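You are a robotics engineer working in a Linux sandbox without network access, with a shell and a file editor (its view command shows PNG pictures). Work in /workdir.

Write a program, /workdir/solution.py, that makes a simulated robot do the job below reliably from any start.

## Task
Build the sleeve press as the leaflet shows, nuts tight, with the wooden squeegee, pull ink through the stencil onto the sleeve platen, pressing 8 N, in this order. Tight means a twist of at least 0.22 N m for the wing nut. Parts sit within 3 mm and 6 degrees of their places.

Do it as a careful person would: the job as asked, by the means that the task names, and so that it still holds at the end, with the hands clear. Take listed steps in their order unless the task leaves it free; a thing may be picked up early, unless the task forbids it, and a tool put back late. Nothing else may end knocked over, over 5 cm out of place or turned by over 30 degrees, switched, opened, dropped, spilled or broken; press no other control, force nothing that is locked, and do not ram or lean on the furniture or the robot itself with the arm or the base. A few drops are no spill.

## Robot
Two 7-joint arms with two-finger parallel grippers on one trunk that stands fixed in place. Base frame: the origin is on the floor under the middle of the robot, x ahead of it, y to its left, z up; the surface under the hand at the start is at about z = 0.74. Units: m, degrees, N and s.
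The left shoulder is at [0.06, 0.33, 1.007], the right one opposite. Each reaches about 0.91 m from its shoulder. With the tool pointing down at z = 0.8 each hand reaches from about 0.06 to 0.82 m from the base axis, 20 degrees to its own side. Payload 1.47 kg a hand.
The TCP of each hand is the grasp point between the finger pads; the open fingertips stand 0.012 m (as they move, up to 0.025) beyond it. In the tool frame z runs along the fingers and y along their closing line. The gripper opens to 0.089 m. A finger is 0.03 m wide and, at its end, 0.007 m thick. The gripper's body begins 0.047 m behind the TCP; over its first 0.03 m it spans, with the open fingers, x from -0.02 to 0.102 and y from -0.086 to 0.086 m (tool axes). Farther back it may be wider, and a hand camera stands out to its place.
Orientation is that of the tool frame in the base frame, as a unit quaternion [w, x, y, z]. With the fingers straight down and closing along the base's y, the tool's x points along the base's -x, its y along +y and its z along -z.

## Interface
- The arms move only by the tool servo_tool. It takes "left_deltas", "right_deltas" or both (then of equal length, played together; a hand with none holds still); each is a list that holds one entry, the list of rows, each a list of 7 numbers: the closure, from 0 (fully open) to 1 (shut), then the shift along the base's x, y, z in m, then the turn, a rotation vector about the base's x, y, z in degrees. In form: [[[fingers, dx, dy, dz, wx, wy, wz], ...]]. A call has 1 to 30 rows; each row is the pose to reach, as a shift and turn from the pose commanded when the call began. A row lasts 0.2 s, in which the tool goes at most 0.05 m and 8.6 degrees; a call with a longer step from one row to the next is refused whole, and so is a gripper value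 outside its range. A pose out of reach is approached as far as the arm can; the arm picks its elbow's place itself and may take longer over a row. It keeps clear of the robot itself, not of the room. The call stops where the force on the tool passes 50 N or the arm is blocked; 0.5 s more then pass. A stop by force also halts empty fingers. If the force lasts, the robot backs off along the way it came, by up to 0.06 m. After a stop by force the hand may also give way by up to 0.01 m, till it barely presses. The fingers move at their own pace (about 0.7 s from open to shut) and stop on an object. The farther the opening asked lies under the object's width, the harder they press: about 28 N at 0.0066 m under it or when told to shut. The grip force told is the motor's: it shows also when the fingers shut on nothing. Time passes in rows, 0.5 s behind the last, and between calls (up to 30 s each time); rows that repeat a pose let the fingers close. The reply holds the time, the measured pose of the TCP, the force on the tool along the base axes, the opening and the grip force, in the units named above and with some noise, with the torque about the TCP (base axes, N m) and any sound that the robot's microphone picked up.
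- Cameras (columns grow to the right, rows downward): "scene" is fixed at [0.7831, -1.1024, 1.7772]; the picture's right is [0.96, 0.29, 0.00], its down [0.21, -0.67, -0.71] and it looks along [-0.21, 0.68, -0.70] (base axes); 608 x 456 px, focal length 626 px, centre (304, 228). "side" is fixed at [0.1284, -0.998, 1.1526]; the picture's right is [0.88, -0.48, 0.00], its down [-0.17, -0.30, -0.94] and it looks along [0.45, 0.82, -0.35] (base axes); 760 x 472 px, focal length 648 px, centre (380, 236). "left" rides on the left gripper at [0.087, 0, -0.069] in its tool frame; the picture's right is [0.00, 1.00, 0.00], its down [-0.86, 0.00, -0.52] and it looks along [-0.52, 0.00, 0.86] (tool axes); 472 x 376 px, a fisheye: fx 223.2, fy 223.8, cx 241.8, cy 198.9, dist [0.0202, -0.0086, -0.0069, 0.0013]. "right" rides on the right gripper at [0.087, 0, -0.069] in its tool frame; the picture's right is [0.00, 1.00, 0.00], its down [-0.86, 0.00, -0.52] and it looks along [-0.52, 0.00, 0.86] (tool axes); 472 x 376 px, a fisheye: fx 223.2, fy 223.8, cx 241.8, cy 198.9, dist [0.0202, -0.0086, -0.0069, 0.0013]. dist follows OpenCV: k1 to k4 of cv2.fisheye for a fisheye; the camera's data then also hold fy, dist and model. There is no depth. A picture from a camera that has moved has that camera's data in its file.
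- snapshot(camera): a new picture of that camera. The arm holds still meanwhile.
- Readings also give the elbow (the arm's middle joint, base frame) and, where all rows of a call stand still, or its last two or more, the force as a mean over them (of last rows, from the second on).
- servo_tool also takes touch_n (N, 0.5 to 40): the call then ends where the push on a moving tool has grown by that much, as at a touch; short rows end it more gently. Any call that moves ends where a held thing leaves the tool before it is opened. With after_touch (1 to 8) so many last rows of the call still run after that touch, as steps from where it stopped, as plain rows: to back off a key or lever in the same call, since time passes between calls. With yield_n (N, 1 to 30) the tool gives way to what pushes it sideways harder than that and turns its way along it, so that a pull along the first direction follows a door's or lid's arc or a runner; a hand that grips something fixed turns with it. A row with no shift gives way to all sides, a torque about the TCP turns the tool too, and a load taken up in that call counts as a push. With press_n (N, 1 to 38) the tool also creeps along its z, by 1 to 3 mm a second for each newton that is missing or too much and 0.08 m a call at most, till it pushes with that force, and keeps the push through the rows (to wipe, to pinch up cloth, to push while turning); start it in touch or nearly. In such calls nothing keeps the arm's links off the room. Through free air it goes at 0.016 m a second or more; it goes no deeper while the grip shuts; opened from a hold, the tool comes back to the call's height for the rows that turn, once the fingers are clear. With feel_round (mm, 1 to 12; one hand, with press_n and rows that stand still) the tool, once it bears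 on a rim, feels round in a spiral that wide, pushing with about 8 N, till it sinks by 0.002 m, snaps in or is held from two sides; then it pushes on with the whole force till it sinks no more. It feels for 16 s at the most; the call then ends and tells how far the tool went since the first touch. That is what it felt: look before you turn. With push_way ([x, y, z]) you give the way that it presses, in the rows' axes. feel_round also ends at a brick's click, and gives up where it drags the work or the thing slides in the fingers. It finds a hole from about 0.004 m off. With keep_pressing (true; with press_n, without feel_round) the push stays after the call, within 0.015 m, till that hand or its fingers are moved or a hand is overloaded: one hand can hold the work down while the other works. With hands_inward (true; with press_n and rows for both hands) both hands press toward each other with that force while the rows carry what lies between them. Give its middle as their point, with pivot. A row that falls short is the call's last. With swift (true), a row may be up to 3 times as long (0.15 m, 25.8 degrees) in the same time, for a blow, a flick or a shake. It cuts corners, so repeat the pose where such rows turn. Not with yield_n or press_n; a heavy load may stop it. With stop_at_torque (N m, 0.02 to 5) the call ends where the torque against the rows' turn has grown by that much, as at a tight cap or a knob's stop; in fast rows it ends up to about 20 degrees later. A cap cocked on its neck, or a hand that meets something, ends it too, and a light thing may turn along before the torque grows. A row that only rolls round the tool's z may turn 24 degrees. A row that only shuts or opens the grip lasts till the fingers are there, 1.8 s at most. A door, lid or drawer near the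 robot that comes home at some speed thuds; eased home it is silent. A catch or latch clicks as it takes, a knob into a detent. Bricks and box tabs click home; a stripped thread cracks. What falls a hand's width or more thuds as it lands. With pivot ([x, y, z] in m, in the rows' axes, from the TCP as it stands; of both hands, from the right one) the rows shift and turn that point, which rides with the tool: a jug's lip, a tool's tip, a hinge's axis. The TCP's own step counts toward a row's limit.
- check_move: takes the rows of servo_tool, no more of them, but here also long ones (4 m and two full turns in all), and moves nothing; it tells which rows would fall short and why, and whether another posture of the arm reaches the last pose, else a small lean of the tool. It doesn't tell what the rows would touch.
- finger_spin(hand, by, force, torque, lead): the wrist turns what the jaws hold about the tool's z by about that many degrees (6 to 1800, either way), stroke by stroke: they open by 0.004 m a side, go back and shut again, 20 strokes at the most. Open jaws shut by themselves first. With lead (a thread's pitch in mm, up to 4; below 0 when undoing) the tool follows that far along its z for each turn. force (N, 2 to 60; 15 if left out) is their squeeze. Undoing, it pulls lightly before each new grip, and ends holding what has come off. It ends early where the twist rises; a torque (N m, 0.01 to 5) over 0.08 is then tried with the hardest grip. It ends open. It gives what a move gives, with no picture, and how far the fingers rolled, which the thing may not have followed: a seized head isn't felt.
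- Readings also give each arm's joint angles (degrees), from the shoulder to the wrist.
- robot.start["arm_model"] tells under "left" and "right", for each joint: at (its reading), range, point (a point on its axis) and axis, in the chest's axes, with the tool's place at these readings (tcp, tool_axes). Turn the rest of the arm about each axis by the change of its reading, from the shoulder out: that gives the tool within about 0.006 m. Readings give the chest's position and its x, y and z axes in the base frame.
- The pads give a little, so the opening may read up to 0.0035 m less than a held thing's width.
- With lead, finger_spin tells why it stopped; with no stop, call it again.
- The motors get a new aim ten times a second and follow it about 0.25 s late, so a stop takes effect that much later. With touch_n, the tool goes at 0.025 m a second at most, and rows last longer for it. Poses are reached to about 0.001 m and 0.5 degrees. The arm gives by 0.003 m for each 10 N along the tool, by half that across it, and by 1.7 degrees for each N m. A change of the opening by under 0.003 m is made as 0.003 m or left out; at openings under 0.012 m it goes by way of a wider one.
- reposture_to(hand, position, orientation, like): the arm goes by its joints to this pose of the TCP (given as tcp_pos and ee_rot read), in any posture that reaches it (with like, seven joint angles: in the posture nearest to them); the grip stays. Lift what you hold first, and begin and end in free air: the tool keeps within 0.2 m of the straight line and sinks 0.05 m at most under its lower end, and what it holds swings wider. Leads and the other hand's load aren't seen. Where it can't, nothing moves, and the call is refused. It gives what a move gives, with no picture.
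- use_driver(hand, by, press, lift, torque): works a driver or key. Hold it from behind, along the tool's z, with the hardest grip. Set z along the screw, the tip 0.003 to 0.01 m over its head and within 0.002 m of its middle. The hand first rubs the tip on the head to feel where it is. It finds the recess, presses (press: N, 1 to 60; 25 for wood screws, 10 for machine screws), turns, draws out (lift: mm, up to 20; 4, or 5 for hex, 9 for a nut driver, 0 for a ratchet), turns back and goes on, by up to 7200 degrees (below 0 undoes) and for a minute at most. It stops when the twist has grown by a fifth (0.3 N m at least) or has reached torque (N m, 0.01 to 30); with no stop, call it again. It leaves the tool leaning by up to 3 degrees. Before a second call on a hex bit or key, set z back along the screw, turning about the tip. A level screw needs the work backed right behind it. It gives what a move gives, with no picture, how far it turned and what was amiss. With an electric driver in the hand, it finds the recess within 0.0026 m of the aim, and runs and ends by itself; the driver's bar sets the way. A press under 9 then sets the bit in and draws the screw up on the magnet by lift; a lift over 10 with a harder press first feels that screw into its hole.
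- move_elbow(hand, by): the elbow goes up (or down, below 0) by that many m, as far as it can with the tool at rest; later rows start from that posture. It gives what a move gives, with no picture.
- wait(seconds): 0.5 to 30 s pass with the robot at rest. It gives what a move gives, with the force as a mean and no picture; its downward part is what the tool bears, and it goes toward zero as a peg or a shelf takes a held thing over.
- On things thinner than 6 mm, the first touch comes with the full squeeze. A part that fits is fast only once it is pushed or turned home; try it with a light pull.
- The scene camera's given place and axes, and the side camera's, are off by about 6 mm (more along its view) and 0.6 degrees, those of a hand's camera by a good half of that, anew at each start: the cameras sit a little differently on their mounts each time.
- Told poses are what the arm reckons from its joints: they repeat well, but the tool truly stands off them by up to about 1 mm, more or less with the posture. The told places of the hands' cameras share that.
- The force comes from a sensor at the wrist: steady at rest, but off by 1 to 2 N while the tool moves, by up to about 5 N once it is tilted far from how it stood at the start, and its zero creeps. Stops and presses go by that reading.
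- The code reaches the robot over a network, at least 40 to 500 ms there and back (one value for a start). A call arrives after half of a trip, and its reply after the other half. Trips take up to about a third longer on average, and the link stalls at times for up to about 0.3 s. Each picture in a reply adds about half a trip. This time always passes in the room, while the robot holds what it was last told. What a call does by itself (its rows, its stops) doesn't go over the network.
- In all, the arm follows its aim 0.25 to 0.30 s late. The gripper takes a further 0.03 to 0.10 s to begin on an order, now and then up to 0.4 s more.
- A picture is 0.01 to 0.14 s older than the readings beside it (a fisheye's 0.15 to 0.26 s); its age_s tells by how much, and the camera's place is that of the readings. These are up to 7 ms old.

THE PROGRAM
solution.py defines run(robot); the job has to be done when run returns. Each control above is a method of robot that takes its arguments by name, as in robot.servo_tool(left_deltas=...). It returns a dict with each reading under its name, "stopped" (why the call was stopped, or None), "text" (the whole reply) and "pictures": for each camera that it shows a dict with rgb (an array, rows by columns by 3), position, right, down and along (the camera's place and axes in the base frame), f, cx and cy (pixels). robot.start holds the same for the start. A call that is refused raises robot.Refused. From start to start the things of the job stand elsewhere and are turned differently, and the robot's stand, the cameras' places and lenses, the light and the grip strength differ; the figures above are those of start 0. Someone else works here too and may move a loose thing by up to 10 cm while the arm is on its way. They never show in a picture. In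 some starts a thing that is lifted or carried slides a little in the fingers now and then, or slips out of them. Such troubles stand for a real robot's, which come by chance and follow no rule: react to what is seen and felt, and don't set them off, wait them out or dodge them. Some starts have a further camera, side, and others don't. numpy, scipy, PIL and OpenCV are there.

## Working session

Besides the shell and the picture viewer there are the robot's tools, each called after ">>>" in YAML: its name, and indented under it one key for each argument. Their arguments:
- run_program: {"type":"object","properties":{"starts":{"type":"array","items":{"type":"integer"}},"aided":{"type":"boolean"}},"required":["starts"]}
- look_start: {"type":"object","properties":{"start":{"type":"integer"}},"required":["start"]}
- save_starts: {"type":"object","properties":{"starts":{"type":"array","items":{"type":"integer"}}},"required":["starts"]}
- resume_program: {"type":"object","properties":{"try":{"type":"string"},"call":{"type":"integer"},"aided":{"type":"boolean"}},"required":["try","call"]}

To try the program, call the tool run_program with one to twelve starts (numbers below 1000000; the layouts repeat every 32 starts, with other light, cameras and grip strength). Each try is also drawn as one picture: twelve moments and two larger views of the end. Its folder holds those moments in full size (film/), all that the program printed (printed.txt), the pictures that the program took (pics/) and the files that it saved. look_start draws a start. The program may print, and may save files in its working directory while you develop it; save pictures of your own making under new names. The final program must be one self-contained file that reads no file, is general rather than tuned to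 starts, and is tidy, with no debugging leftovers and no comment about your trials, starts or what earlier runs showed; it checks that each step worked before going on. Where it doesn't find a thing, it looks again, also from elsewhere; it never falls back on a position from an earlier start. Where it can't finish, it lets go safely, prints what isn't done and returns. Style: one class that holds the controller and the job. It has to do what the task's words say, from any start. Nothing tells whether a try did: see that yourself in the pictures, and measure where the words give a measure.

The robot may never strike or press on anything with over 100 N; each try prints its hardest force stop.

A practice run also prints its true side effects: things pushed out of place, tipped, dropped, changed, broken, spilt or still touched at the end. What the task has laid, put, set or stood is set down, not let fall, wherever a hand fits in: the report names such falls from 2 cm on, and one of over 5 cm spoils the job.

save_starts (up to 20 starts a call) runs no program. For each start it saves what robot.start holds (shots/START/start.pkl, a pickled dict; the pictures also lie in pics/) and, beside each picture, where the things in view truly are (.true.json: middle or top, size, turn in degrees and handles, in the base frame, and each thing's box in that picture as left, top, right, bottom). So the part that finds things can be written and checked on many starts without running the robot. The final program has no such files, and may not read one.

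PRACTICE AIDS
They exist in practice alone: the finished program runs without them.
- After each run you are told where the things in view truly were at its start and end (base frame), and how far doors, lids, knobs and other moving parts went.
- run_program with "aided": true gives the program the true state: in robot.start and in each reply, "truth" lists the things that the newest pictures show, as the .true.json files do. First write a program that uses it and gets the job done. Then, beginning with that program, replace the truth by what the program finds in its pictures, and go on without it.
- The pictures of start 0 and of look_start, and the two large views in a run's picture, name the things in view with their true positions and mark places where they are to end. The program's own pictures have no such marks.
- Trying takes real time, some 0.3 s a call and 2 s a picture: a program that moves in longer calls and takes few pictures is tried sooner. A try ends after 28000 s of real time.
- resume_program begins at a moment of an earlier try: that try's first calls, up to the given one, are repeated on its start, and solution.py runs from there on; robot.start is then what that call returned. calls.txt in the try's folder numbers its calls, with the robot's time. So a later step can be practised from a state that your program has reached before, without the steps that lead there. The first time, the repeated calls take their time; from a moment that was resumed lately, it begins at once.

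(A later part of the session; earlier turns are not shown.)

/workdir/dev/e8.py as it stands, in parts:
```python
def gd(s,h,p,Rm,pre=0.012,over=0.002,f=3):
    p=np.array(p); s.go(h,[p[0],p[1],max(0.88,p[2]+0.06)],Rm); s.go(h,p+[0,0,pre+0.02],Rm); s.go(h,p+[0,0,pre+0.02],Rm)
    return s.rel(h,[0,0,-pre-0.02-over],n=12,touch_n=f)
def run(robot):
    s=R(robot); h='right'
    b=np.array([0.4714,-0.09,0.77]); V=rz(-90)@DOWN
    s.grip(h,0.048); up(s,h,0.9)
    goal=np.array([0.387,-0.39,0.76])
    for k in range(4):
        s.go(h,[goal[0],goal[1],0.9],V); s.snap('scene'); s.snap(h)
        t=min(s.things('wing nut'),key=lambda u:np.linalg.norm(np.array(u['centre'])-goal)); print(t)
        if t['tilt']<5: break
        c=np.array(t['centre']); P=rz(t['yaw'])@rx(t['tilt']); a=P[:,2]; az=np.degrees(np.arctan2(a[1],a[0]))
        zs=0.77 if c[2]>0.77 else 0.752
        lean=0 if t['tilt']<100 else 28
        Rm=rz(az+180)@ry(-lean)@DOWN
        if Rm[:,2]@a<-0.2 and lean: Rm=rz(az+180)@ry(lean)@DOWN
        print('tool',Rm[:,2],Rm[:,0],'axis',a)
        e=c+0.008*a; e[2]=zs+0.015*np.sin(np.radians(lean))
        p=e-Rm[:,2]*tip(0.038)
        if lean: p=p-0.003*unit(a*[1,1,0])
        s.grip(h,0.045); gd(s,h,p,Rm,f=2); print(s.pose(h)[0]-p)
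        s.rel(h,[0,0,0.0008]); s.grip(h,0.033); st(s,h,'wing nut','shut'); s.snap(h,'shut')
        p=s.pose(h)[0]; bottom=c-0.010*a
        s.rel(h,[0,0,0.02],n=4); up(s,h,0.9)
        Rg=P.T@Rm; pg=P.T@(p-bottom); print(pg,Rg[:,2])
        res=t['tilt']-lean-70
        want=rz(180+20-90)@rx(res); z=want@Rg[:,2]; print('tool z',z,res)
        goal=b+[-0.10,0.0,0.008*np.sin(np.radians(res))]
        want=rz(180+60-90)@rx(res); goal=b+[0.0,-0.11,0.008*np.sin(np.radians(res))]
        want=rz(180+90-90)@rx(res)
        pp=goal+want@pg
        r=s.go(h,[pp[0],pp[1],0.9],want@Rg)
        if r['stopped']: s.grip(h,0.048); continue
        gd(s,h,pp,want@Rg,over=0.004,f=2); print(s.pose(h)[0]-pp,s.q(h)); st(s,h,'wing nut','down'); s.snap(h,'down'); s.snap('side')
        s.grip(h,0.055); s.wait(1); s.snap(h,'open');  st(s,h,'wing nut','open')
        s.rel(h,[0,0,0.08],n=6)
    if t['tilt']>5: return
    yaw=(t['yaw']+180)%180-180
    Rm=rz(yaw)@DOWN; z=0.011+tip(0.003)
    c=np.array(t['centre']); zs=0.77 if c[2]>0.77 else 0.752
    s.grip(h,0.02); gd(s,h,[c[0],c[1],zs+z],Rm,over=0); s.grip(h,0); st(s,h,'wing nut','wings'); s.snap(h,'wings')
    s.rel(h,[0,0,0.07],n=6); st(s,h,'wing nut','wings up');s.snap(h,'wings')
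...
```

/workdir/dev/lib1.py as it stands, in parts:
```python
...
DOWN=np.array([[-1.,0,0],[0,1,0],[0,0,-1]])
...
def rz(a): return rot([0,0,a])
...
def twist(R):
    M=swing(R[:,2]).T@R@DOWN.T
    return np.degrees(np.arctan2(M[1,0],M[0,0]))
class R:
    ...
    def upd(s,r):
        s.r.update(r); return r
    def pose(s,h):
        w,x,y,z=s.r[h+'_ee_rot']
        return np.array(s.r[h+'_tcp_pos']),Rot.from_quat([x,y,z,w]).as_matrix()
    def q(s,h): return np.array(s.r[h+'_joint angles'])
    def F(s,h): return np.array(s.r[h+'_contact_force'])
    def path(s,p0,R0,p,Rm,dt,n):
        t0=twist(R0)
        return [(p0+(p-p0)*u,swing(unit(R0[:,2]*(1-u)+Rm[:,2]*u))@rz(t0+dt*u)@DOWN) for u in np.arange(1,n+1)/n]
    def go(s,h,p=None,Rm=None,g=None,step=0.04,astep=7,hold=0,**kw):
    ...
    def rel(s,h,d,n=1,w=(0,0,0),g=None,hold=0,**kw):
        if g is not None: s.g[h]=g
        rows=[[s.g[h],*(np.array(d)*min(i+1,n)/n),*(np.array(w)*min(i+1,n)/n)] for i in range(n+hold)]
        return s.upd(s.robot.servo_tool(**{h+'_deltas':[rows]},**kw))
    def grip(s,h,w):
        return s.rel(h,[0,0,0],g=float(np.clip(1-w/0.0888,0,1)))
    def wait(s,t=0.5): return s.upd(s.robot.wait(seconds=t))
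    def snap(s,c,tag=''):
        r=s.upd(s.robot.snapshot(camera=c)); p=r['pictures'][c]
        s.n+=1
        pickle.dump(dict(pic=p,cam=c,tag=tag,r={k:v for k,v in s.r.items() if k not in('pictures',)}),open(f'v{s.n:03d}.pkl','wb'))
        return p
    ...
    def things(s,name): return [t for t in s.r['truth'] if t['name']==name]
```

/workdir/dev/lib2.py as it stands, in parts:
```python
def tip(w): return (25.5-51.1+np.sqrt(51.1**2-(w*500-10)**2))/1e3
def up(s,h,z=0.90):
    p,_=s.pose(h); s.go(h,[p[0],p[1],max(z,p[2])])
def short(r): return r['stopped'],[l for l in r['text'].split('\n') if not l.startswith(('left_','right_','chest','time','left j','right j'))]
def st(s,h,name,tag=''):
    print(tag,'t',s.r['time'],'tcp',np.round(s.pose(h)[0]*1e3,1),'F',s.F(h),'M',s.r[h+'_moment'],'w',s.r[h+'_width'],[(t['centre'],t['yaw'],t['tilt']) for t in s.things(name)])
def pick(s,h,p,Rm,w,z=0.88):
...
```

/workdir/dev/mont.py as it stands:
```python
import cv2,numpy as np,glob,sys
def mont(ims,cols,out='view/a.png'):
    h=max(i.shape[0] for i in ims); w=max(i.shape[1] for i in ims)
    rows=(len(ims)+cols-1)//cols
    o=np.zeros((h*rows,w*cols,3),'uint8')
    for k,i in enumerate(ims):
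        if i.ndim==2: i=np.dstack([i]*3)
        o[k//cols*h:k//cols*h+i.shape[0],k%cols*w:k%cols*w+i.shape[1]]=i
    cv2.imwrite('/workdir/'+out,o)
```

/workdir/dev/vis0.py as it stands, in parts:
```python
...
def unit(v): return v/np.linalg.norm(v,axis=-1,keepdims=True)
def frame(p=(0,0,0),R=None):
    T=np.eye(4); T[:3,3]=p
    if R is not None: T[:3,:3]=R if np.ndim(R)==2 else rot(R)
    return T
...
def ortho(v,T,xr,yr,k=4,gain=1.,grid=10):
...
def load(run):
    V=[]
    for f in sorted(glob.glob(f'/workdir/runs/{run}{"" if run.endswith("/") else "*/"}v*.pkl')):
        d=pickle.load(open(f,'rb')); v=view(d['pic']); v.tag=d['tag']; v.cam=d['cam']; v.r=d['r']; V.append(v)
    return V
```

```bash
cd /workdir
cat > dev/t6.py <<'E'
import sys; sys.path.insert(0,'/workdir/dev')
from vis0 import *
def tool(v,h='right'):
    w,x,y,z=v.r[h+'_ee_rot']; return frame(np.array(v.r[h+'_tcp_pos'])*1e3,Rot.from_quat([x,y,z,w]).as_matrix())
ims=[]
for run in ('012','011','010','009_start20','009_start9','009_start12','009_start11','008'):
  for v in load(run):
    if v.cam in('side','scene'):
        T=tool(v); d=unit(T[:3,3]-100*T[:3,2]-v.T[:3,3]); print(run,v.cam,(d@T[:3,:3]).round(2),T[:3,3].round())
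E
python3 dev/t6.py
```

```text
012 scene [0.71 0.3  0.64] [ 388. -389.  900.]
012 side [-0.93 -0.21  0.29] [ 472. -211.  792.]
012 scene [0.79 0.34 0.51] [ 472. -200.  901.]
012 side [-0.93 -0.21  0.28] [ 472. -221.  793.]
012 scene [0.79 0.34 0.51] [ 471. -200.  900.]
012 side [-0.93 -0.21  0.28] [ 472. -221.  792.]
012 scene [0.79 0.34 0.52] [ 472. -200.  900.]
012 side [-0.93 -0.21  0.29] [ 472. -222.  793.]
011 side [-0.95 -0.28  0.14] [ 361. -215.  809.]
011 scene [-0.41 -0.28  0.87] [ 361. -215.  809.]
010 side [-0.07 -0.75  0.66] [ 361. -212.  807.]
010 scene [0.35 0.05 0.94] [ 361. -212.  807.]
008 side [-0.95 -0.26  0.16] [ 403. -215.  793.]
008 side [-0.96 -0.21  0.2 ] [ 482. -204.  792.]
```

```bash
cd /workdir && cat > dev/e9.py <<'E'
def run(robot):
    s=R(robot); h='right'
    c=robot.start['pictures']['side']; e=np.array(c['position']); p=np.array([0.33,-0.62,0.90])
    az=np.degrees(np.arctan2(*(p-e)[[1,0]]))
    for k,(a,w) in enumerate([(90,0.0888),(90,0.003),(0,0.003),(0,0.04),(0,0.0888)]):
        s.go(h,p,rz(az+a+180)@DOWN,g=1-w/0.0888,hold=3); s.wait(1); s.snap('side',f'{a}_{w}')
    r=robot.check_move(right_deltas=[[[0,0.1,0,0,0,0,0],[0,0.6,0,0,0,0,0],[0,0,0,0,0,0,170]]]); print({k:v for k,v in r.items() if k not in('pictures','truth')})
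    r=robot.check_move(right_deltas=[[[0,0.1,0,0,0,0,0],[0,0.1,0.1,0,0,0,0]]]); print({k:v for k,v in r.items() if k not in('pictures','truth')})
E
cat dev/lib1.py dev/lib2.py dev/e9.py > solution.py
```

```text
(no output)
```

>>> run_program:
  starts: [0]

```text
start 0: the program ran to its end; ended at 28 s after 18 calls; force stops 0; side effects: none; picture: runs/013_start0/film.png
truly, at the start (base frame, m): rail spacer middle [0.388, -0.295, 0.761], turned 10.0 degrees; rail washer middle [0.581, -0.455, 0.762], turned -90.0 degrees; rail spacer middle [0.38, -0.399, 0.761], turned -22.0 degrees; rail washer middle [0.581, -0.511, 0.762], turned -90.0 degrees; register rail middle [0.745, -0.399, 0.759], turned -22.0 degrees; platen riser middle [0.521, -0.387, 0.761], turned -90.0 degrees; sleeve platen middle [0.521, -0.298, 0.758], turned -90.0 degrees; sleeve screen middle [0.565, 0.265, 0.769], turned -90.0 degrees; wing nut middle [0.529, -0.522, 0.76], turned -140.0 degrees; screen pad middle [0.355, -0.048, 0.767], turned 102.0 degrees; wing nut middle [0.387, -0.482, 0.76], turned 144.0 degrees; screen pad middle [0.372, 0.152, 0.767], turned -39.0 degrees; register fork middle [0.381, 0.296, 0.76], turned -54.0 degrees; wooden squeegee middle [0.477, 0.139, 0.789], turned 23.0 degrees; press base middle [0.521, -0.09, 0.783], turned -90.0 degrees; press board middle [0.521, -0.09, 0.755], turned -90.0 degrees
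truly, at the end (base frame, m): rail spacer middle [0.388, -0.295, 0.761], turned 10.0 degrees; rail washer middle [0.581, -0.455, 0.762], turned -90.0 degrees; rail spacer middle [0.38, -0.399, 0.761], turned -22.0 degrees; rail washer middle [0.581, -0.511, 0.762], turned -90.0 degrees; register rail middle [0.745, -0.399, 0.759], turned -22.0 degrees; platen riser middle [0.521, -0.387, 0.761], turned -90.0 degrees; sleeve platen middle [0.521, -0.298, 0.758], turned -90.0 degrees; sleeve screen middle [0.565, 0.265, 0.769], turned -90.0 degrees; wing nut middle [0.529, -0.522, 0.76], turned -140.0 degrees; screen pad middle [0.355, -0.048, 0.767], turned 102.0 degrees; wing nut middle [0.387, -0.482, 0.76], turned 144.0 degrees; screen pad middle [0.372, 0.152, 0.767], turned -39.0 degrees; register fork middle [0.381, 0.296, 0.76], turned -54.0 degrees; wooden squeegee middle [0.477, 0.139, 0.789], turned 23.0 degrees; red t-shirt middle [0.56, -0.787, 0.766], its own corners (two of the hem, then the upper outer ends) [[0.553, -0.805, 0.741], [0.611, -0.771, 0.741], [0.647, -0.749, 0.745], [0.487, -0.853, 0.741]], the middle of its top edge [0.675, -0.786, 0.741], 24% lying open; press base middle [0.521, -0.09, 0.783], turned -90.0 degrees
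{'stopped': None, 'text': 'right hand would fall short: row 2, 3 (row 2: the arm is stretched; short by 0.222 m and 0.0 degrees; another posture of the arm reaches the last pose)', 'right hand would fall short': 'row 2, 3 (row 2: the arm is stretched; short by 0.222 m and 0.0 degrees; another posture of the arm reaches the last pose)'}
{'stopped': None, 'text': 'every row is in reach', 'every row is in reach': ''}
```

```bash
cd /workdir && cat > dev/t6.py <<'E'
import sys; sys.path.insert(0,'/workdir/dev')
from vis0 import *
def tool(v,h='right'):
    w,x,y,z=v.r[h+'_ee_rot']; return frame(np.array(v.r[h+'_tcp_pos'])*1e3,Rot.from_quat([x,y,z,w]).as_matrix())
ims=[]
for v in load('013'):
    T=tool(v); d=unit(T[:3,3]-100*T[:3,2]-v.T[:3,3]); print(v.tag,(d@T[:3,:3]).round(2))
    R=np.array([[1,0,0],[0,0,-1],[0,1,0.]]).T if v.tag[0]=='9' else np.array([[0,1,0],[0,0,-1],[-1,0,0.]]).T
    ims.append(ortho(v,T@frame(R=R),(-120,140) if v.tag[0]=='9' else (-100,100),(-50,310),k=2,gain=1.6,grid=20))
mont([ims[1],ims[2],ims[4]],3)
E
python3 dev/t6.py
```

```text
90_0.0888 [0.   0.94 0.34]
90_0.003 [-0.    0.94  0.33]
0_0.003 [0.94 0.   0.33]
0_0.04 [0.94 0.   0.33]
0_0.0888 [ 0.94 -0.    0.34]
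```

View /workdir/view/a.png

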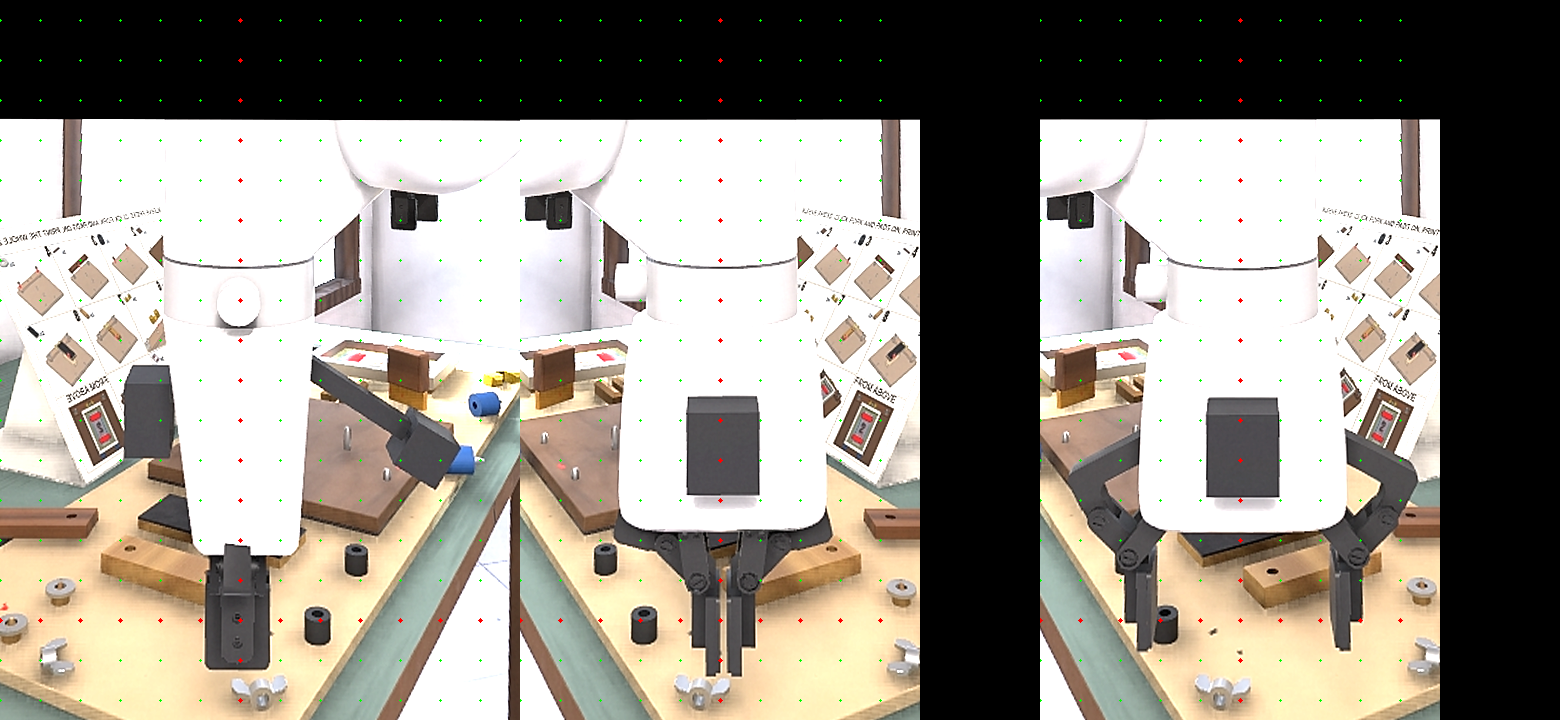

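```bash
cd /workdir
python3 - <<'E'
s=open('/workdir/dev/e8.py').read()
s=s.replace("lean=0 if t['tilt']<100 else 28","lean=0").replace("res=t['tilt']-lean-70","res=20 if t['tilt']<100 else 83")
s=s.replace("goal=np.array([0.387,-0.39,0.76])","goal=np.array([0.387,-0.25,0.76])").replace("        print('tool',Rm[:,2],Rm[:,0],'axis',a)\n","")
s=s.replace("        s.rel(h,[0,0,0.02],n=4); up(s,h,0.9)\n","        s.rel(h,[0,0,0.02],n=4); up(s,h,0.9)\n        if s.r[h+'_width']<0.035: return\n")
s=s.replace("over=0.004","over=0.004 if res<30 else 0.002").replace("gd(s,h,pp,want@Rg","pp[2]+=0 if res<30 else 0.001; gd(s,h,pp,want@Rg")
s=s.replace("; print(pg,Rg[:,2])","").replace("; print('tool z',z,res)","")
open('/workdir/dev/e8.py','w').write(s)
E
cat dev/lib1.py dev/lib2.py dev/e8.py > solution.py
```

```text
(no output)
```

>>> resume_program:
  try: "011_start20"
  call: 125
  aided: true

```text
start 20: the program ran to its end; ended at 276 s after 98 calls; force stops 0; side effects: none; picture: runs/014_start20/film.png
truly, at the start (base frame, m): rail spacer middle [0.524, -0.381, 0.761], turned 165.0 degrees; rail washer middle [0.531, -0.455, 0.762], turned -90.0 degrees; rail spacer middle [0.316, -0.41, 0.761], turned -78.0 degrees; rail washer middle [0.531, -0.511, 0.762], turned -90.0 degrees; register rail middle [0.596, -0.395, 0.762], turned -90.0 degrees; platen riser middle [0.385, -0.492, 0.761], turned 7.0 degrees; sleeve platen middle [0.471, -0.298, 0.758], turned -90.0 degrees; sleeve screen middle [0.515, 0.265, 0.769], turned -90.0 degrees; wing nut middle [0.387, -0.396, 0.76], turned -91.0 degrees; screen pad middle [0.342, 0.184, 0.767], turned -4.0 degrees; wing nut middle [0.313, -0.533, 0.76], turned 158.0 degrees; screen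 pad middle [0.399, 0.138, 0.767], turned 80.0 degrees; register fork middle [0.32, 0.338, 0.76], turned -66.0 degrees; wooden squeegee middle [0.511, 0.12, 0.789], turned -90.0 degrees; press base middle [0.471, -0.09, 0.783], turned -90.0 degrees; press board middle [0.471, -0.09, 0.755], turned -90.0 degrees
truly, at the end (base frame, m): rail washer middle [0.575, -0.195, 0.801], turned -91.0 degrees; rail washer middle [0.531, -0.511, 0.762], turned -90.0 degrees; register rail middle [0.575, -0.09, 0.798], turned -90.0 degrees; platen riser middle [0.385, -0.493, 0.761], turned 7.0 degrees; sleeve platen middle [0.471, -0.298, 0.758], turned -90.0 degrees; sleeve screen middle [0.515, 0.265, 0.769], turned -90.0 degrees; wing nut middle [0.472, -0.184, 0.776], turned -180.0 degrees; screen pad middle [0.342, 0.181, 0.767], turned -94.0 degrees; wing nut middle [0.311, -0.532, 0.759], turned 158.0 degrees; screen pad middle [0.398, 0.138, 0.767], turned 171.0 degrees; register fork middle [0.32, 0.338, 0.76], turned -66.0 degrees; wooden squeegee middle [0.511, 0.12, 0.789], turned -90.0 degrees; press base middle [0.471, -0.09, 0.783], turned -90.0 degrees; press board middle [0.471, -0.09, 0.755], turned -90.0 degrees; press leaflet middle [0.778, -0.174, 0.873], turned -84.0 degrees
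 ([0.311, -0.532, 0.759], 158.0, 90)]
open t 198.3 tcp [ 471.3 -194.3  799.4] F [0.4 0.  0.1] M [-0.02, 0.06, 0.05] w 0.055 [([0.471, -0.185, 0.776], -179.0, 119), ([0.311, -0.532, 0.759], 158.0, 90)]
{'name': 'wing nut', 'centre': [0.471, -0.185, 0.776], 'size': [0.038, 0.016, 0.02], 'yaw': -179.0, 'tilt': 119, 'foot_top_z': [0.765, 0.788]}
[ 7.22113749e-04  4.10801343e-06 -1.50119283e-03]
shut t 210.9 tcp [ 471.6 -178.5  794.5] F [ 0.3 -0.2  0.4] M [0.02, 0.04, 0.0] w 0.0378 [([0.472, -0.185, 0.776], -179.0, 119), ([0.311, -0.532, 0.759], 158.0, 90)]
[ 0.00028665 -0.00010077 -0.00053974] [ 104.6  -56.4 -105.3  138.8  -35.8   32.2  -66. ]
down t 221.1 tcp [ 472.4 -195.8  798.4] F [ 0.1 -0.1  1. ] M [-0.06, 0.04, 0.05] w 0.0378 [([0.473, -0.19, 0.78], -180.0, 84), ([0.311, -0.532, 0.759], 158.0, 90)]
open t 223.8 tcp [ 472.5 -195.9  798.5] F [0.2 0.2 0.3] M [-0.06, 0.04, 0.04] w 0.055 [([0.473, -0.185, 0.776], -180.0, 119), ([0.311, -0.532, 0.759], 158.0, 90)]
{'name': 'wing nut', 'centre': [0.473, -0.185, 0.776], 'size': [0.038, 0.016, 0.02], 'yaw': -180.0, 'tilt': 119, 'foot_top_z': [0.765, 0.788]}
[ 0.0009     -0.00049696 -0.00120119]
shut t 236.3 tcp [ 474.2 -178.6  794.8] F [0.2 0.  0.3] M [-0.01, 0.02, 0.01] w 0.0378 [([0.474, -0.185, 0.776], -180.0, 119), ([0.311, -0.532, 0.759], 158.0, 90)]
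[ 0.0006     -0.00125281 -0.00073041] [ 104.6  -55.4 -105.6  139.   -33.9   31.3  -67.5]
down t 246.6 tcp [ 473.2 -197.2  798.4] F [ 0.3 -0.1  0.8] M [-0.07, 0.03, 0.04] w 0.0378 [([0.473, -0.191, 0.78], -180.0, 83), ([0.311, -0.532, 0.759], 158.0, 90)]
open t 249.3 tcp [ 473.2 -197.2  798.4] F [ 0.4 -0.2  0.6] M [-0.05, 0.07, 0.06] w 0.055 [([0.473, -0.185, 0.776], -179.0, 119), ([0.311, -0.532, 0.759], 158.0, 90)]
{'name': 'wing nut', 'centre': [0.473, -0.185, 0.776], 'size': [0.038, 0.016, 0.02], 'yaw': -179.0, 'tilt': 119, 'foot_top_z': [0.765, 0.788]}
[ 0.00012211 -0.00029589 -0.00120119]
shut t 261.7 tcp [ 472.8 -178.2  794.4] F [0.  0.  0.4] M [0.0, 0.0, 0.01] w 0.0378 [([0.473, -0.185, 0.776], -179.0, 119), ([0.311, -0.532, 0.759], 158.0, 90)]
[ 0.00038129  0.00028649 -0.00034336] [ 105.2  -53.6 -105.9  139.7  -31.2   30.1  -69. ]
down t 271.9 tcp [ 471.7 -195.1  798.7] F [-0.1 -0.3  0.3] M [-0.01, 0.01, 0.02] w 0.0378 [([0.472, -0.19, 0.78], -180.0, 83), ([0.311, -0.532, 0.759], 158.0, 90)]
open t 274.6 tcp [ 471.8 -195.   798.7] F [ 0.1 -0.2  0.1] M [0.01, 0.03, 0.03] w 0.055 [([0.472, -0.184, 0.776], -180.0, 119), ([0.311, -0.532, 0.759], 158.0, 90)]
```

```bash
cd /workdir
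python3 - <<'E'
s=open('/workdir/dev/e8.py').read()
s=s.replace("lean=0\n","lean=0 if t['tilt']<100 else 26\n").replace("res=20 if t['tilt']<100 else 83","res=t['tilt']-lean-69")
s=s.replace("        if lean: p=p-0.003*unit(a*[1,1,0])\n","        if lean:\n            e=c+0.0035*a+0.0025*unit(a*[1,1,0]); e[2]=zs; p=e-Rm@[0.015,0,tip(0.038)]\n")
s=s.replace("pp=goal+want@pg\n","pp=goal+want@pg; pp[2]=max(pp[2],0.77-((want@Rg)@[-0.015,0,0.0245])[2])\n")
open('/workdir/dev/e8.py','w').write(s)
E
cat dev/lib1.py dev/lib2.py dev/e8.py > solution.py
```

```text
(no output)
```

>>> resume_program:
  try: "011_start20"
  call: 125
  aided: true

```text
start 20: the program ran to its end; ended at 228 s after 45 calls; force stops 0; side effects: none; picture: runs/015_start20/film.png
truly, at the start (base frame, m): rail spacer middle [0.524, -0.381, 0.761], turned 165.0 degrees; rail washer middle [0.531, -0.455, 0.762], turned -90.0 degrees; rail spacer middle [0.316, -0.41, 0.761], turned -78.0 degrees; rail washer middle [0.531, -0.511, 0.762], turned -90.0 degrees; register rail middle [0.596, -0.395, 0.762], turned -90.0 degrees; platen riser middle [0.385, -0.492, 0.761], turned 7.0 degrees; sleeve platen middle [0.471, -0.298, 0.758], turned -90.0 degrees; sleeve screen middle [0.515, 0.265, 0.769], turned -90.0 degrees; wing nut middle [0.387, -0.396, 0.76], turned -91.0 degrees; screen pad middle [0.342, 0.184, 0.767], turned -4.0 degrees; wing nut middle [0.313, -0.533, 0.76], turned 158.0 degrees; screen pad middle [0.399, 0.138, 0.767], turned 80.0 degrees; register fork middle [0.32, 0.338, 0.76], turned -66.0 degrees; wooden squeegee middle [0.511, 0.12, 0.789], turned -90.0 degrees; press base middle [0.471, -0.09, 0.783], turned -90.0 degrees; press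 board middle [0.471, -0.09, 0.755], turned -90.0 degrees
truly, at the end (base frame, m): rail washer middle [0.575, -0.195, 0.801], turned -91.0 degrees; rail washer middle [0.531, -0.511, 0.762], turned -90.0 degrees; register rail middle [0.575, -0.09, 0.798], turned -90.0 degrees; platen riser middle [0.385, -0.493, 0.761], turned 7.0 degrees; sleeve platen middle [0.471, -0.298, 0.758], turned -90.0 degrees; sleeve screen middle [0.515, 0.265, 0.769], turned -90.0 degrees; wing nut middle [0.45, -0.241, 0.76], turned -178.0 degrees; screen pad middle [0.342, 0.181, 0.767], turned -94.0 degrees; wing nut middle [0.311, -0.532, 0.759], turned 158.0 degrees; screen pad middle [0.398, 0.138, 0.767], turned 171.0 degrees; register fork middle [0.32, 0.338, 0.76], turned -66.0 degrees; wooden squeegee middle [0.511, 0.12, 0.789], turned -90.0 degrees; press base middle [0.471, -0.09, 0.783], turned -90.0 degrees; press board middle [0.471, -0.09, 0.755], turned -90.0 degrees; press leaflet middle [0.778, -0.174, 0.873], turned -84.0 degrees
{'name': 'wing nut', 'centre': [0.376, -0.193, 0.776], 'size': [0.038, 0.016, 0.02], 'yaw': 144.0, 'tilt': 119, 'foot_top_z': [0.765, 0.788]}
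[-0.00010901  0.00024774 -0.00107685]
shut t 185.3 tcp [ 377.1 -190.2  798.9] F [-0.2 -0.3  0. ] M [0.04, -0.04, 0.0] w 0.0378 [([0.375, -0.193, 0.777], 145.0, 119), ([0.311, -0.532, 0.759], 158.0, 90)]
[-3.44119987e-04  4.99273238e-04 -8.37211613e-05] [  93.6  -79.8 -112.2  133.8  -13.9   39.6 -101. ]
down t 197.9 tcp [ 470.3 -218.5  792.7] F [0.3 0.4 0.8] M [-0.1, 0.05, 0.05] w 0.0378 [([0.471, -0.195, 0.791], -179.0, 23), ([0.311, -0.532, 0.759], 158.0, 90)]
open t 200.7 tcp [ 470.2 -218.5  792.7] F [0.3 0.  0.5] M [-0.09, 0.04, 0.07] w 0.055 [([0.473, -0.199, 0.78], -179.0, 0), ([0.311, -0.532, 0.759], 158.0, 90)]
{'name': 'wing nut', 'centre': [0.473, -0.199, 0.78], 'size': [0.038, 0.016, 0.02], 'yaw': -179.0, 'tilt': 0, 'foot_top_z': [0.77, 0.79]}
wings t 215.4 tcp [ 473.6 -198.3  806.1] F [0.  0.  0.1] M [-0.01, -0.01, 0.01] w 0.0035 [([0.473, -0.198, 0.78], -179.0, 0), ([0.311, -0.532, 0.759], 158.0, 90)]
wings up t 217.2 tcp [ 473.2 -197.7  873.3] F [0.3 0.5 0.3] M [-0.06, 0.05, 0.01] w 0.0 [([0.45, -0.241, 0.76], -178.0, 90), ([0.311, -0.532, 0.759], 158.0, 90)]
over t 224.1 tcp [ 575.6 -194.9  857.8] F [-0.1 -0.5 -0.2] M [0.07, -0.01, 0.01] w 0.0 [([0.45, -0.241, 0.76], -178.0, 90), ([0.311, -0.532, 0.759], 158.0, 90)]
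touch t 228.0 tcp [ 575.5 -195.   841.6] F [ 0.2 -0.4 -0.1] M [0.04, 0.02, 0.01] w 0.0 [([0.45, -0.241, 0.76], -178.0, 90), ([0.311, -0.532, 0.759], 158.0, 90)]
[ 1.00000000e-04  3.00000000e-04 -8.18809383e-03] [ 68.8  38.9 -62.9 109.3  41.1  58.3  77.6]
```

```bash
cd /workdir
tail -24 runs/015_start20/calls.txt | tr '\n' ';'; cat > dev/e10.py <<'E'
def run(robot):
    s=R(robot); h='right'; s.g[h]=1-0.02/0.0888
    b=np.array([0.4714,-0.09,0.77]); z=0.011+tip(0.003)
    s.snap(h,'open'); st(s,h,'wing nut','open')
    s.grip(h,0); s.snap(h,'wings'); st(s,h,'wing nut','wings'); print(s.r[h+'_grip_force'])
    for k in range(5):
        r=s.rel(h,[0,0,0.003*(k+1)],n=3); s.snap(h,'wings'); st(s,h,'wing nut','wings up'); print(r['stopped'],s.r[h+'_grip_force'])
        if s.r[h+'_width']<0.002: return
    p=b+[0.104,-0.1053,0.044+z]
    up(s,h,0.9); s.go(h,[p[0],p[1],0.9],rz(90)@DOWN);s.go(h,p+[0,0,0.03]); s.go(h,p+[0,0,0.008],hold=1); s.go(h,p+[0,0,0.008],hold=1); s.snap(h,'over'); st(s,h,'wing nut','over')
    s.rel(h,[0,0,-0.016],n=16,touch_n=4); st(s,h,'wing nut','touch'); print(s.pose(h)[0]-p,s.q(h))
E
sed -i "s/\[(t\['centre'\],t\['yaw'\],t\['tilt'\]) for t in s.things(name)\]/[(t['centre'],t['yaw'],t['tilt']) for t in sorted(s.things(name),key=lambda t:np.linalg.norm(t['centre']-s.pose(h)[0]))[:1]]/" dev/lib2.py; cat dev/lib1.py dev/lib2.py dev/e10.py > solution.py
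```

```text
147 198.1 s snapshot;148 199.1 s servo_tool;149 200.7 s wait;150 200.7 s snapshot;151 202.5 s servo_tool;152 205.1 s servo_tool;153 205.2 s snapshot;154 205.3 s snapshot;155 206.3 s servo_tool;156 209.5 s servo_tool;157 210.4 s servo_tool;158 211.2 s servo_tool;159 214.2 s servo_tool;160 215.4 s servo_tool;161 215.4 s snapshot;162 217.2 s servo_tool;163 217.2 s snapshot;164 218.0 s servo_tool;165 221.4 s servo_tool;166 222.2 s servo_tool;167 223.2 s servo_tool;168 224.1 s servo_tool;169 224.2 s snapshot;170 228.0 s servo_tool;
```

>>> resume_program:
  try: "015_start20"
  call: 159
  aided: true

```text
start 20: the program ran to its end; ended at 232 s after 20 calls; force stops 0; side effects: sp nut0 is still touched; picture: runs/016_start20/film.png
truly, at the start (base frame, m): rail spacer middle [0.524, -0.381, 0.761], turned 165.0 degrees; rail washer middle [0.531, -0.455, 0.762], turned -90.0 degrees; rail spacer middle [0.316, -0.41, 0.761], turned -78.0 degrees; rail washer middle [0.531, -0.511, 0.762], turned -90.0 degrees; register rail middle [0.596, -0.395, 0.762], turned -90.0 degrees; platen riser middle [0.385, -0.492, 0.761], turned 7.0 degrees; sleeve platen middle [0.471, -0.298, 0.758], turned -90.0 degrees; sleeve screen middle [0.515, 0.265, 0.769], turned -90.0 degrees; wing nut middle [0.387, -0.396, 0.76], turned -91.0 degrees; screen pad middle [0.342, 0.184, 0.767], turned -4.0 degrees; wing nut middle [0.313, -0.533, 0.76], turned 158.0 degrees; screen pad middle [0.399, 0.138, 0.767], turned 80.0 degrees; register fork middle [0.32, 0.338, 0.76], turned -66.0 degrees; wooden squeegee middle [0.511, 0.12, 0.789], turned -90.0 degrees; press base middle [0.471, -0.09, 0.783], turned -90.0 degrees; press board middle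 [0.471, -0.09, 0.755], turned -90.0 degrees
truly, at the end (base frame, m): rail washer middle [0.575, -0.195, 0.801], turned -91.0 degrees; rail washer middle [0.531, -0.511, 0.762], turned -90.0 degrees; register rail middle [0.575, -0.09, 0.798], turned -90.0 degrees; platen riser middle [0.385, -0.493, 0.761], turned 7.0 degrees; sleeve platen middle [0.471, -0.298, 0.758], turned -90.0 degrees; sleeve screen middle [0.515, 0.265, 0.769], turned -90.0 degrees; wing nut middle [0.576, -0.192, 0.824], turned 90.0 degrees; screen pad middle [0.342, 0.181, 0.767], turned -94.0 degrees; wing nut middle [0.311, -0.532, 0.759], turned 158.0 degrees; screen pad middle [0.398, 0.138, 0.767], turned 171.0 degrees; register fork middle [0.32, 0.338, 0.76], turned -66.0 degrees; wooden squeegee middle [0.511, 0.12, 0.789], turned -90.0 degrees; press base middle [0.471, -0.09, 0.783], turned -90.0 degrees; press board middle [0.471, -0.09, 0.755], turned -90.0 degrees; press leaflet middle [0.778, -0.174, 0.873], turned -84.0 degrees
open t 214.2 tcp [ 473.  -198.2  806.4] F [0.1 0.1 0. ] M [-0.03, 0.0, 0.0] w 0.0199 [([0.47, -0.199, 0.78], 179.0, 0)]
wings t 215.5 tcp [ 473.  -198.3  806.4] F [-0.1  0.   0.1] M [-0.01, -0.01, 0.01] w 0.0035 [([0.47, -0.198, 0.78], -179.0, 1)]
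25.7
wings up t 216.7 tcp [ 472.8 -198.3  808.7] F [0.4 0.2 0. ] M [-0.04, 0.06, 0.01] w 0.0035 [([0.47, -0.198, 0.782], -179.0, 1)]
None 25.7
wings up t 218.0 tcp [ 473.1 -198.5  815.1] F [ 0.  -0.2  0. ] M [0.02, 0.0, 0.01] w 0.0035 [([0.47, -0.199, 0.789], -179.0, 1)]
None 25.9
wings up t 219.2 tcp [ 472.7 -198.4  823.9] F [-0.3 -0.1 -0.2] M [0.02, -0.04, 0.0] w 0.0035 [([0.47, -0.198, 0.798], -179.0, 1)]
None 25.5
wings up t 220.5 tcp [ 472.7 -198.5  836.2] F [0.1 0.  0. ] M [0.0, 0.02, 0.01] w 0.0035 [([0.47, -0.199, 0.81], -179.0, 1)]
None 25.4
wings up t 221.8 tcp [ 473.4 -198.5  851. ] F [ 0.2 -0.2  0. ] M [0.02, 0.03, 0.0] w 0.0035 [([0.471, -0.198, 0.825], -179.0, 1)]
None 25.1
over t 229.0 tcp [ 576.2 -194.8  857.3] F [ 0.4 -0.4  0. ] M [0.05, 0.06, 0.01] w 0.0035 [([0.576, -0.191, 0.831], 90.0, 0)]
touch t 231.8 tcp [ 575.6 -194.7  850.6] F [ 0.1 -0.4  0.6] M [0.03, 0.0, 0.01] w 0.0035 [([0.576, -0.192, 0.824], 90.0, 0)]
[0.0002     0.0006     0.00081191] [ 69.8  39.1 -64.7 108.8  41.5  60.   76.9]
```

```bash
cd /workdir && cat > dev/e11.py <<'E'
def run(robot):
    s=R(robot); h='right'; s.g[h]=1
    s.rel(h,[0,0,0.003]); s.snap(h); c=np.array(s.things('wing nut')[0]['centre']) if 0 else np.array(min(s.things('wing nut'),key=lambda t:-t['centre'][2])['centre'])
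    stud=np.array([0.5754,-0.1953]); d=stud-c[:2]; print(d); s.rel(h,[*d,0],hold=1)
    s.rel(h,[0,0,-0.012],n=12,touch_n=4); s.snap(h); st(s,h,'wing nut','touch')
    r=s.rel(h,[0,0,0],n=5,press_n=6,feel_round=2); print(short(r)); s.snap(h); st(s,h,'wing nut','feel')
    for k in range(4):
        p=s.pose(h)[0]
        r=s.rel(h,[0,0,0],n=8,w=[0,0,-60],press_n=4,stop_at_torque=0.25,pivot=[*(stud-p[:2]),-0.03]); print(short(r)); s.snap(h); st(s,h,'wing nut','turn')
    print(s.q(h))
    s.grip(h,0.012); s.wait(); s.snap(h); st(s,h,'wing nut','open')
E
cat dev/lib1.py dev/lib2.py dev/e11.py > solution.py
```

```text
(no output)
```

>>> resume_program:
  try: "016_start20"
  call: 179
  aided: true

```text
start 20: the program ran to its end; ended at 262 s after 18 calls; force stops 0; side effects: none; picture: runs/017_start20/film.png
truly, at the start (base frame, m): rail spacer middle [0.524, -0.381, 0.761], turned 165.0 degrees; rail washer middle [0.531, -0.455, 0.762], turned -90.0 degrees; rail spacer middle [0.316, -0.41, 0.761], turned -78.0 degrees; rail washer middle [0.531, -0.511, 0.762], turned -90.0 degrees; register rail middle [0.596, -0.395, 0.762], turned -90.0 degrees; platen riser middle [0.385, -0.492, 0.761], turned 7.0 degrees; sleeve platen middle [0.471, -0.298, 0.758], turned -90.0 degrees; sleeve screen middle [0.515, 0.265, 0.769], turned -90.0 degrees; wing nut middle [0.387, -0.396, 0.76], turned -91.0 degrees; screen pad middle [0.342, 0.184, 0.767], turned -4.0 degrees; wing nut middle [0.313, -0.533, 0.76], turned 158.0 degrees; screen pad middle [0.399, 0.138, 0.767], turned 80.0 degrees; register fork middle [0.32, 0.338, 0.76], turned -66.0 degrees; wooden squeegee middle [0.511, 0.12, 0.789], turned -90.0 degrees; press base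 middle [0.471, -0.09, 0.783], turned -90.0 degrees; press board middle [0.471, -0.09, 0.755], turned -90.0 degrees
truly, at the end (base frame, m): rail washer middle [0.574, -0.196, 0.801], turned -91.0 degrees; rail washer middle [0.531, -0.511, 0.762], turned -90.0 degrees; register rail middle [0.575, -0.09, 0.798], turned -90.0 degrees; platen riser middle [0.385, -0.493, 0.761], turned 7.0 degrees; sleeve platen middle [0.471, -0.298, 0.758], turned -90.0 degrees; sleeve screen middle [0.515, 0.265, 0.769], turned -90.0 degrees; wing nut middle [0.575, -0.195, 0.82], turned -25.0 degrees; screen pad middle [0.342, 0.181, 0.767], turned -94.0 degrees; wing nut middle [0.311, -0.532, 0.759], turned 158.0 degrees; screen pad middle [0.398, 0.138, 0.767], turned 171.0 degrees; register fork middle [0.32, 0.338, 0.76], turned -66.0 degrees; wooden squeegee middle [0.511, 0.12, 0.789], turned -90.0 degrees; press base middle [0.471, -0.09, 0.783], turned -90.0 degrees; press board middle [0.471, -0.09, 0.755], turned -90.0 degrees; press leaflet middle [0.778, -0.174, 0.873], turned -84.0 degrees
[ 0.0004 -0.0043]
touch t 235.6 tcp [ 575.9 -198.7  849.6] F [0.  0.1 0. ] M [-0.01, 0.06, 0.01] w 0.0035 [([0.576, -0.195, 0.824], 90.0, 1)]
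(None, ['the right tool went since the first touch: [-0.001, 0.0001, -0.0034]', 'stops so far: 1, the hardest at 99 N'])
feel t 252.8 tcp [ 575.1 -198.7  846.3] F [-5.5  0.4  7.6] M [0.1, 0.06, 0.04] w 0.0035 [([0.575, -0.195, 0.82], 91.0, 0)]
(None, ['stops so far: 1, the hardest at 99 N'])
turn t 255.1 tcp [ 572.2 -197.2  846.3] F [-4.1  0.7  3.4] M [0.17, -0.12, 0.05] w 0.0035 [([0.575, -0.195, 0.82], 30.0, 0)]
(None, ['right hand out of reach, approached as far as the arm can: row 8 (row 8: joint 7 at its end (1 is at the shoulder); short by 0.0 m and 5.0 degrees)', 'stops so far: 1, the hardest at 99 N'])
turn t 257.4 tcp [ 572.1 -194.6  846.1] F [-1.8 -0.7  2.6] M [0.09, 0.19, 0.0] w 0.0035 [([0.575, -0.195, 0.82], -25.0, 0)]
(None, ['right hand out of reach, approached as far as the arm can: row 1 (row 1: joint 7 at its end (1 is at the shoulder); short by 0.0 m and 7.0 degrees)', 'stops so far: 1, the hardest at 99 N'])
turn t 258.4 tcp [ 572.2 -194.5  846.1] F [-6.6 -0.8  3.4] M [0.0, 0.03, 0.03] w 0.0035 [([0.575, -0.195, 0.82], -25.0, 0)]
(None, ['right hand out of reach, approached as far as the arm can: row 1 (row 1: joint 7 at its end (1 is at the shoulder); short by 0.0 m and 7.0 degrees)', 'stops so far: 1, the hardest at 99 N'])
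turn t 259.3 tcp [ 572.3 -194.5  846.1] F [-5.  -0.8  3.1] M [0.0, 0.12, 0.03] w 0.0035 [([0.575, -0.195, 0.82], -25.0, 0)]
[ 77.3  84.2 -98.4 106.   82.3  96.9 175.2]
open t 261.9 tcp [ 572.3 -194.5  846.1] F [ 0.1 -0.3  0.2] M [0.03, 0.01, 0.0] w 0.0121 [([0.575, -0.195, 0.82], -25.0, 0)]
```

```bash
cd /workdir
cat > dev/e12.py <<'E'
def run(robot):
    s=R(robot); h='right'; s.g[h]=1-0.012/0.0888
    stud=np.array([0.5752,-0.1950]); 
    def nut(): return min(s.things('wing nut'),key=lambda t:-t['centre'][2])
    def log(tag): s.snap(h); print(tag,s.r['time'],'z',round(s.pose(h)[0][2]*1e3,1),s.F(h),s.r[h+'_moment'][2],s.r[h+'_width'],s.q(h)[6],nut()['centre'][2],nut()['yaw'])
    def spin(a,**kw):
        n=int(np.ceil(abs(a)/23.5)); return s.rel(h,[0,0,0],n=n,w=[0,0,a],**kw)
    z=s.pose(h)[0][2]
    s.rel(h,[0,0,0.016],n=2); s.go(h,[*stud,z+0.016]); spin(180); s.go(h,[*stud,z+0.016]);s.rel(h,[0,0,-0.016],n=4,touch_n=4); log('down')
    s.grip(h,0); log('grip')
    r=s.upd(robot.finger_spin(hand=h,by=360,force=15,torque=0.3,lead=1.25)); print(short(r)); log('spun')
    for k in range(12):
        t=nut(); s.grip(h,0.009); s.rel(h,[0,0,0.016],n=2)
        a=(t['yaw']-twist(s.pose(h)[1])+90)%180-90; q=s.q(h)[6]-a
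        while q-180>-172: a+=180; q-=180
        spin(a); z=t['centre'][2]+0.002+tip(0.009); s.go(h,[*stud,z+0.016]); s.rel(h,[0,0,-0.016],n=4,touch_n=4)
        r=spin(-(170-s.q(h)[6]),stop_at_torque=0.2); log('stroke')
        if r['stopped']: print(short(r)); break
E
cat dev/lib1.py dev/lib2.py dev/e12.py > solution.py
```

```text
(no output)
```

>>> resume_program:
  try: "017_start20"
  call: 197
  aided: true

```text
start 20: the program ran to its end; ended at 400 s after 87 calls; force stops 0; side effects: sp nut0 is still touched; picture: runs/018_start20/film.png
truly, at the start (base frame, m): rail spacer middle [0.524, -0.381, 0.761], turned 165.0 degrees; rail washer middle [0.531, -0.455, 0.762], turned -90.0 degrees; rail spacer middle [0.316, -0.41, 0.761], turned -78.0 degrees; rail washer middle [0.531, -0.511, 0.762], turned -90.0 degrees; register rail middle [0.596, -0.395, 0.762], turned -90.0 degrees; platen riser middle [0.385, -0.492, 0.761], turned 7.0 degrees; sleeve platen middle [0.471, -0.298, 0.758], turned -90.0 degrees; sleeve screen middle [0.515, 0.265, 0.769], turned -90.0 degrees; wing nut middle [0.387, -0.396, 0.76], turned -91.0 degrees; screen pad middle [0.342, 0.184, 0.767], turned -4.0 degrees; wing nut middle [0.313, -0.533, 0.76], turned 158.0 degrees; screen pad middle [0.399, 0.138, 0.767], turned 80.0 degrees; register fork middle [0.32, 0.338, 0.76], turned -66.0 degrees; wooden squeegee middle [0.511, 0.12, 0.789], turned -90.0 degrees; press base middle [0.471, -0.09, 0.783], turned -90.0 degrees; press board middle [0.471, -0.09, 0.755], turned -90.0 degrees
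truly, at the end (base frame, m): rail washer middle [0.574, -0.196, 0.801], turned -91.0 degrees; rail washer middle [0.531, -0.511, 0.762], turned -90.0 degrees; register rail middle [0.575, -0.09, 0.798], turned -90.0 degrees; platen riser middle [0.385, -0.493, 0.761], turned 7.0 degrees; sleeve platen middle [0.471, -0.298, 0.758], turned -90.0 degrees; sleeve screen middle [0.515, 0.265, 0.769], turned -90.0 degrees; wing nut middle [0.575, -0.195, 0.813], turned 69.0 degrees; screen pad middle [0.342, 0.181, 0.767], turned -94.0 degrees; wing nut middle [0.311, -0.532, 0.759], turned 158.0 degrees; screen pad middle [0.398, 0.138, 0.767], turned 171.0 degrees; register fork middle [0.32, 0.338, 0.76], turned -66.0 degrees; wooden squeegee middle [0.511, 0.12, 0.789], turned -90.0 degrees; press base middle [0.471, -0.09, 0.783], turned -90.0 degrees; press board middle [0.471, -0.09, 0.755], turned -90.0 degrees; press leaflet middle [0.778, -0.174, 0.873], turned -84.0 degrees
down 268.0 z 845.5 [-0.4 -0.2  0.5] 0.0 0.0121 -3.1 0.82 -25.0
grip 269.1 z 845.5 [ 0.1 -0.1  0.4] -0.01 0.0035 -3.1 0.82 -25.0
(None, ['stops so far: 1, the hardest at 99 N', 'fingers rolled: 360.0', 'strokes: 4'])
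spun 302.2 z 843.9 [-0.2 -0.1  0.4] 0.02 0.0129 12.7 0.82 -25.0
stroke 312.1 z 846.8 [-0.3 -0.6  0.7] 0.03 0.0086 143.7 0.819 21.0
stroke 321.0 z 846.4 [ 0.2 -1.1 -0.4] 0.04 0.0086 153.4 0.818 -168.0
stroke 329.7 z 846.1 [-0.1 -1.3  1.2] 0.05 0.0086 155.1 0.818 10.0
stroke 338.4 z 846.0 [ 0.  -0.3  0.1] 0.04 0.0086 154.4 0.817 -169.0
stroke 347.2 z 844.9 [ 0.6 -1.  -0.3] 0.04 0.0086 154.2 0.816 11.0
stroke 356.1 z 842.9 [ 0.5 -2.1  0. ] 0.04 0.0086 154.3 0.816 -172.0
stroke 364.4 z 843.8 [ 0.4 -1.3 -0.4] 0.04 0.0086 154.2 0.815 11.0
stroke 373.3 z 842.5 [-0.1 -1.  -0.2] 0.04 0.0086 154.1 0.814 -168.0
stroke 382.4 z 841.9 [ 1.  -2.1  0.6] 0.04 0.0086 154.2 0.814 11.0
stroke 391.2 z 841.0 [-0.2 -0.4 -0.3] 0.03 0.0086 154.0 0.813 -168.0
stroke 399.6 z 839.7 [1.5 0.1 0.4] 0.12 0.0051 95.1 0.813 69.0
('stopped in row 8 (right hand): the torque grew by the amount asked; the commanded pose is now the measured one', ['stops so far: 1, the hardest at 99 N', 'stopped in row 8 (right hand): the torque grew by the amount asked; the commanded pose is now the measured one'])
```

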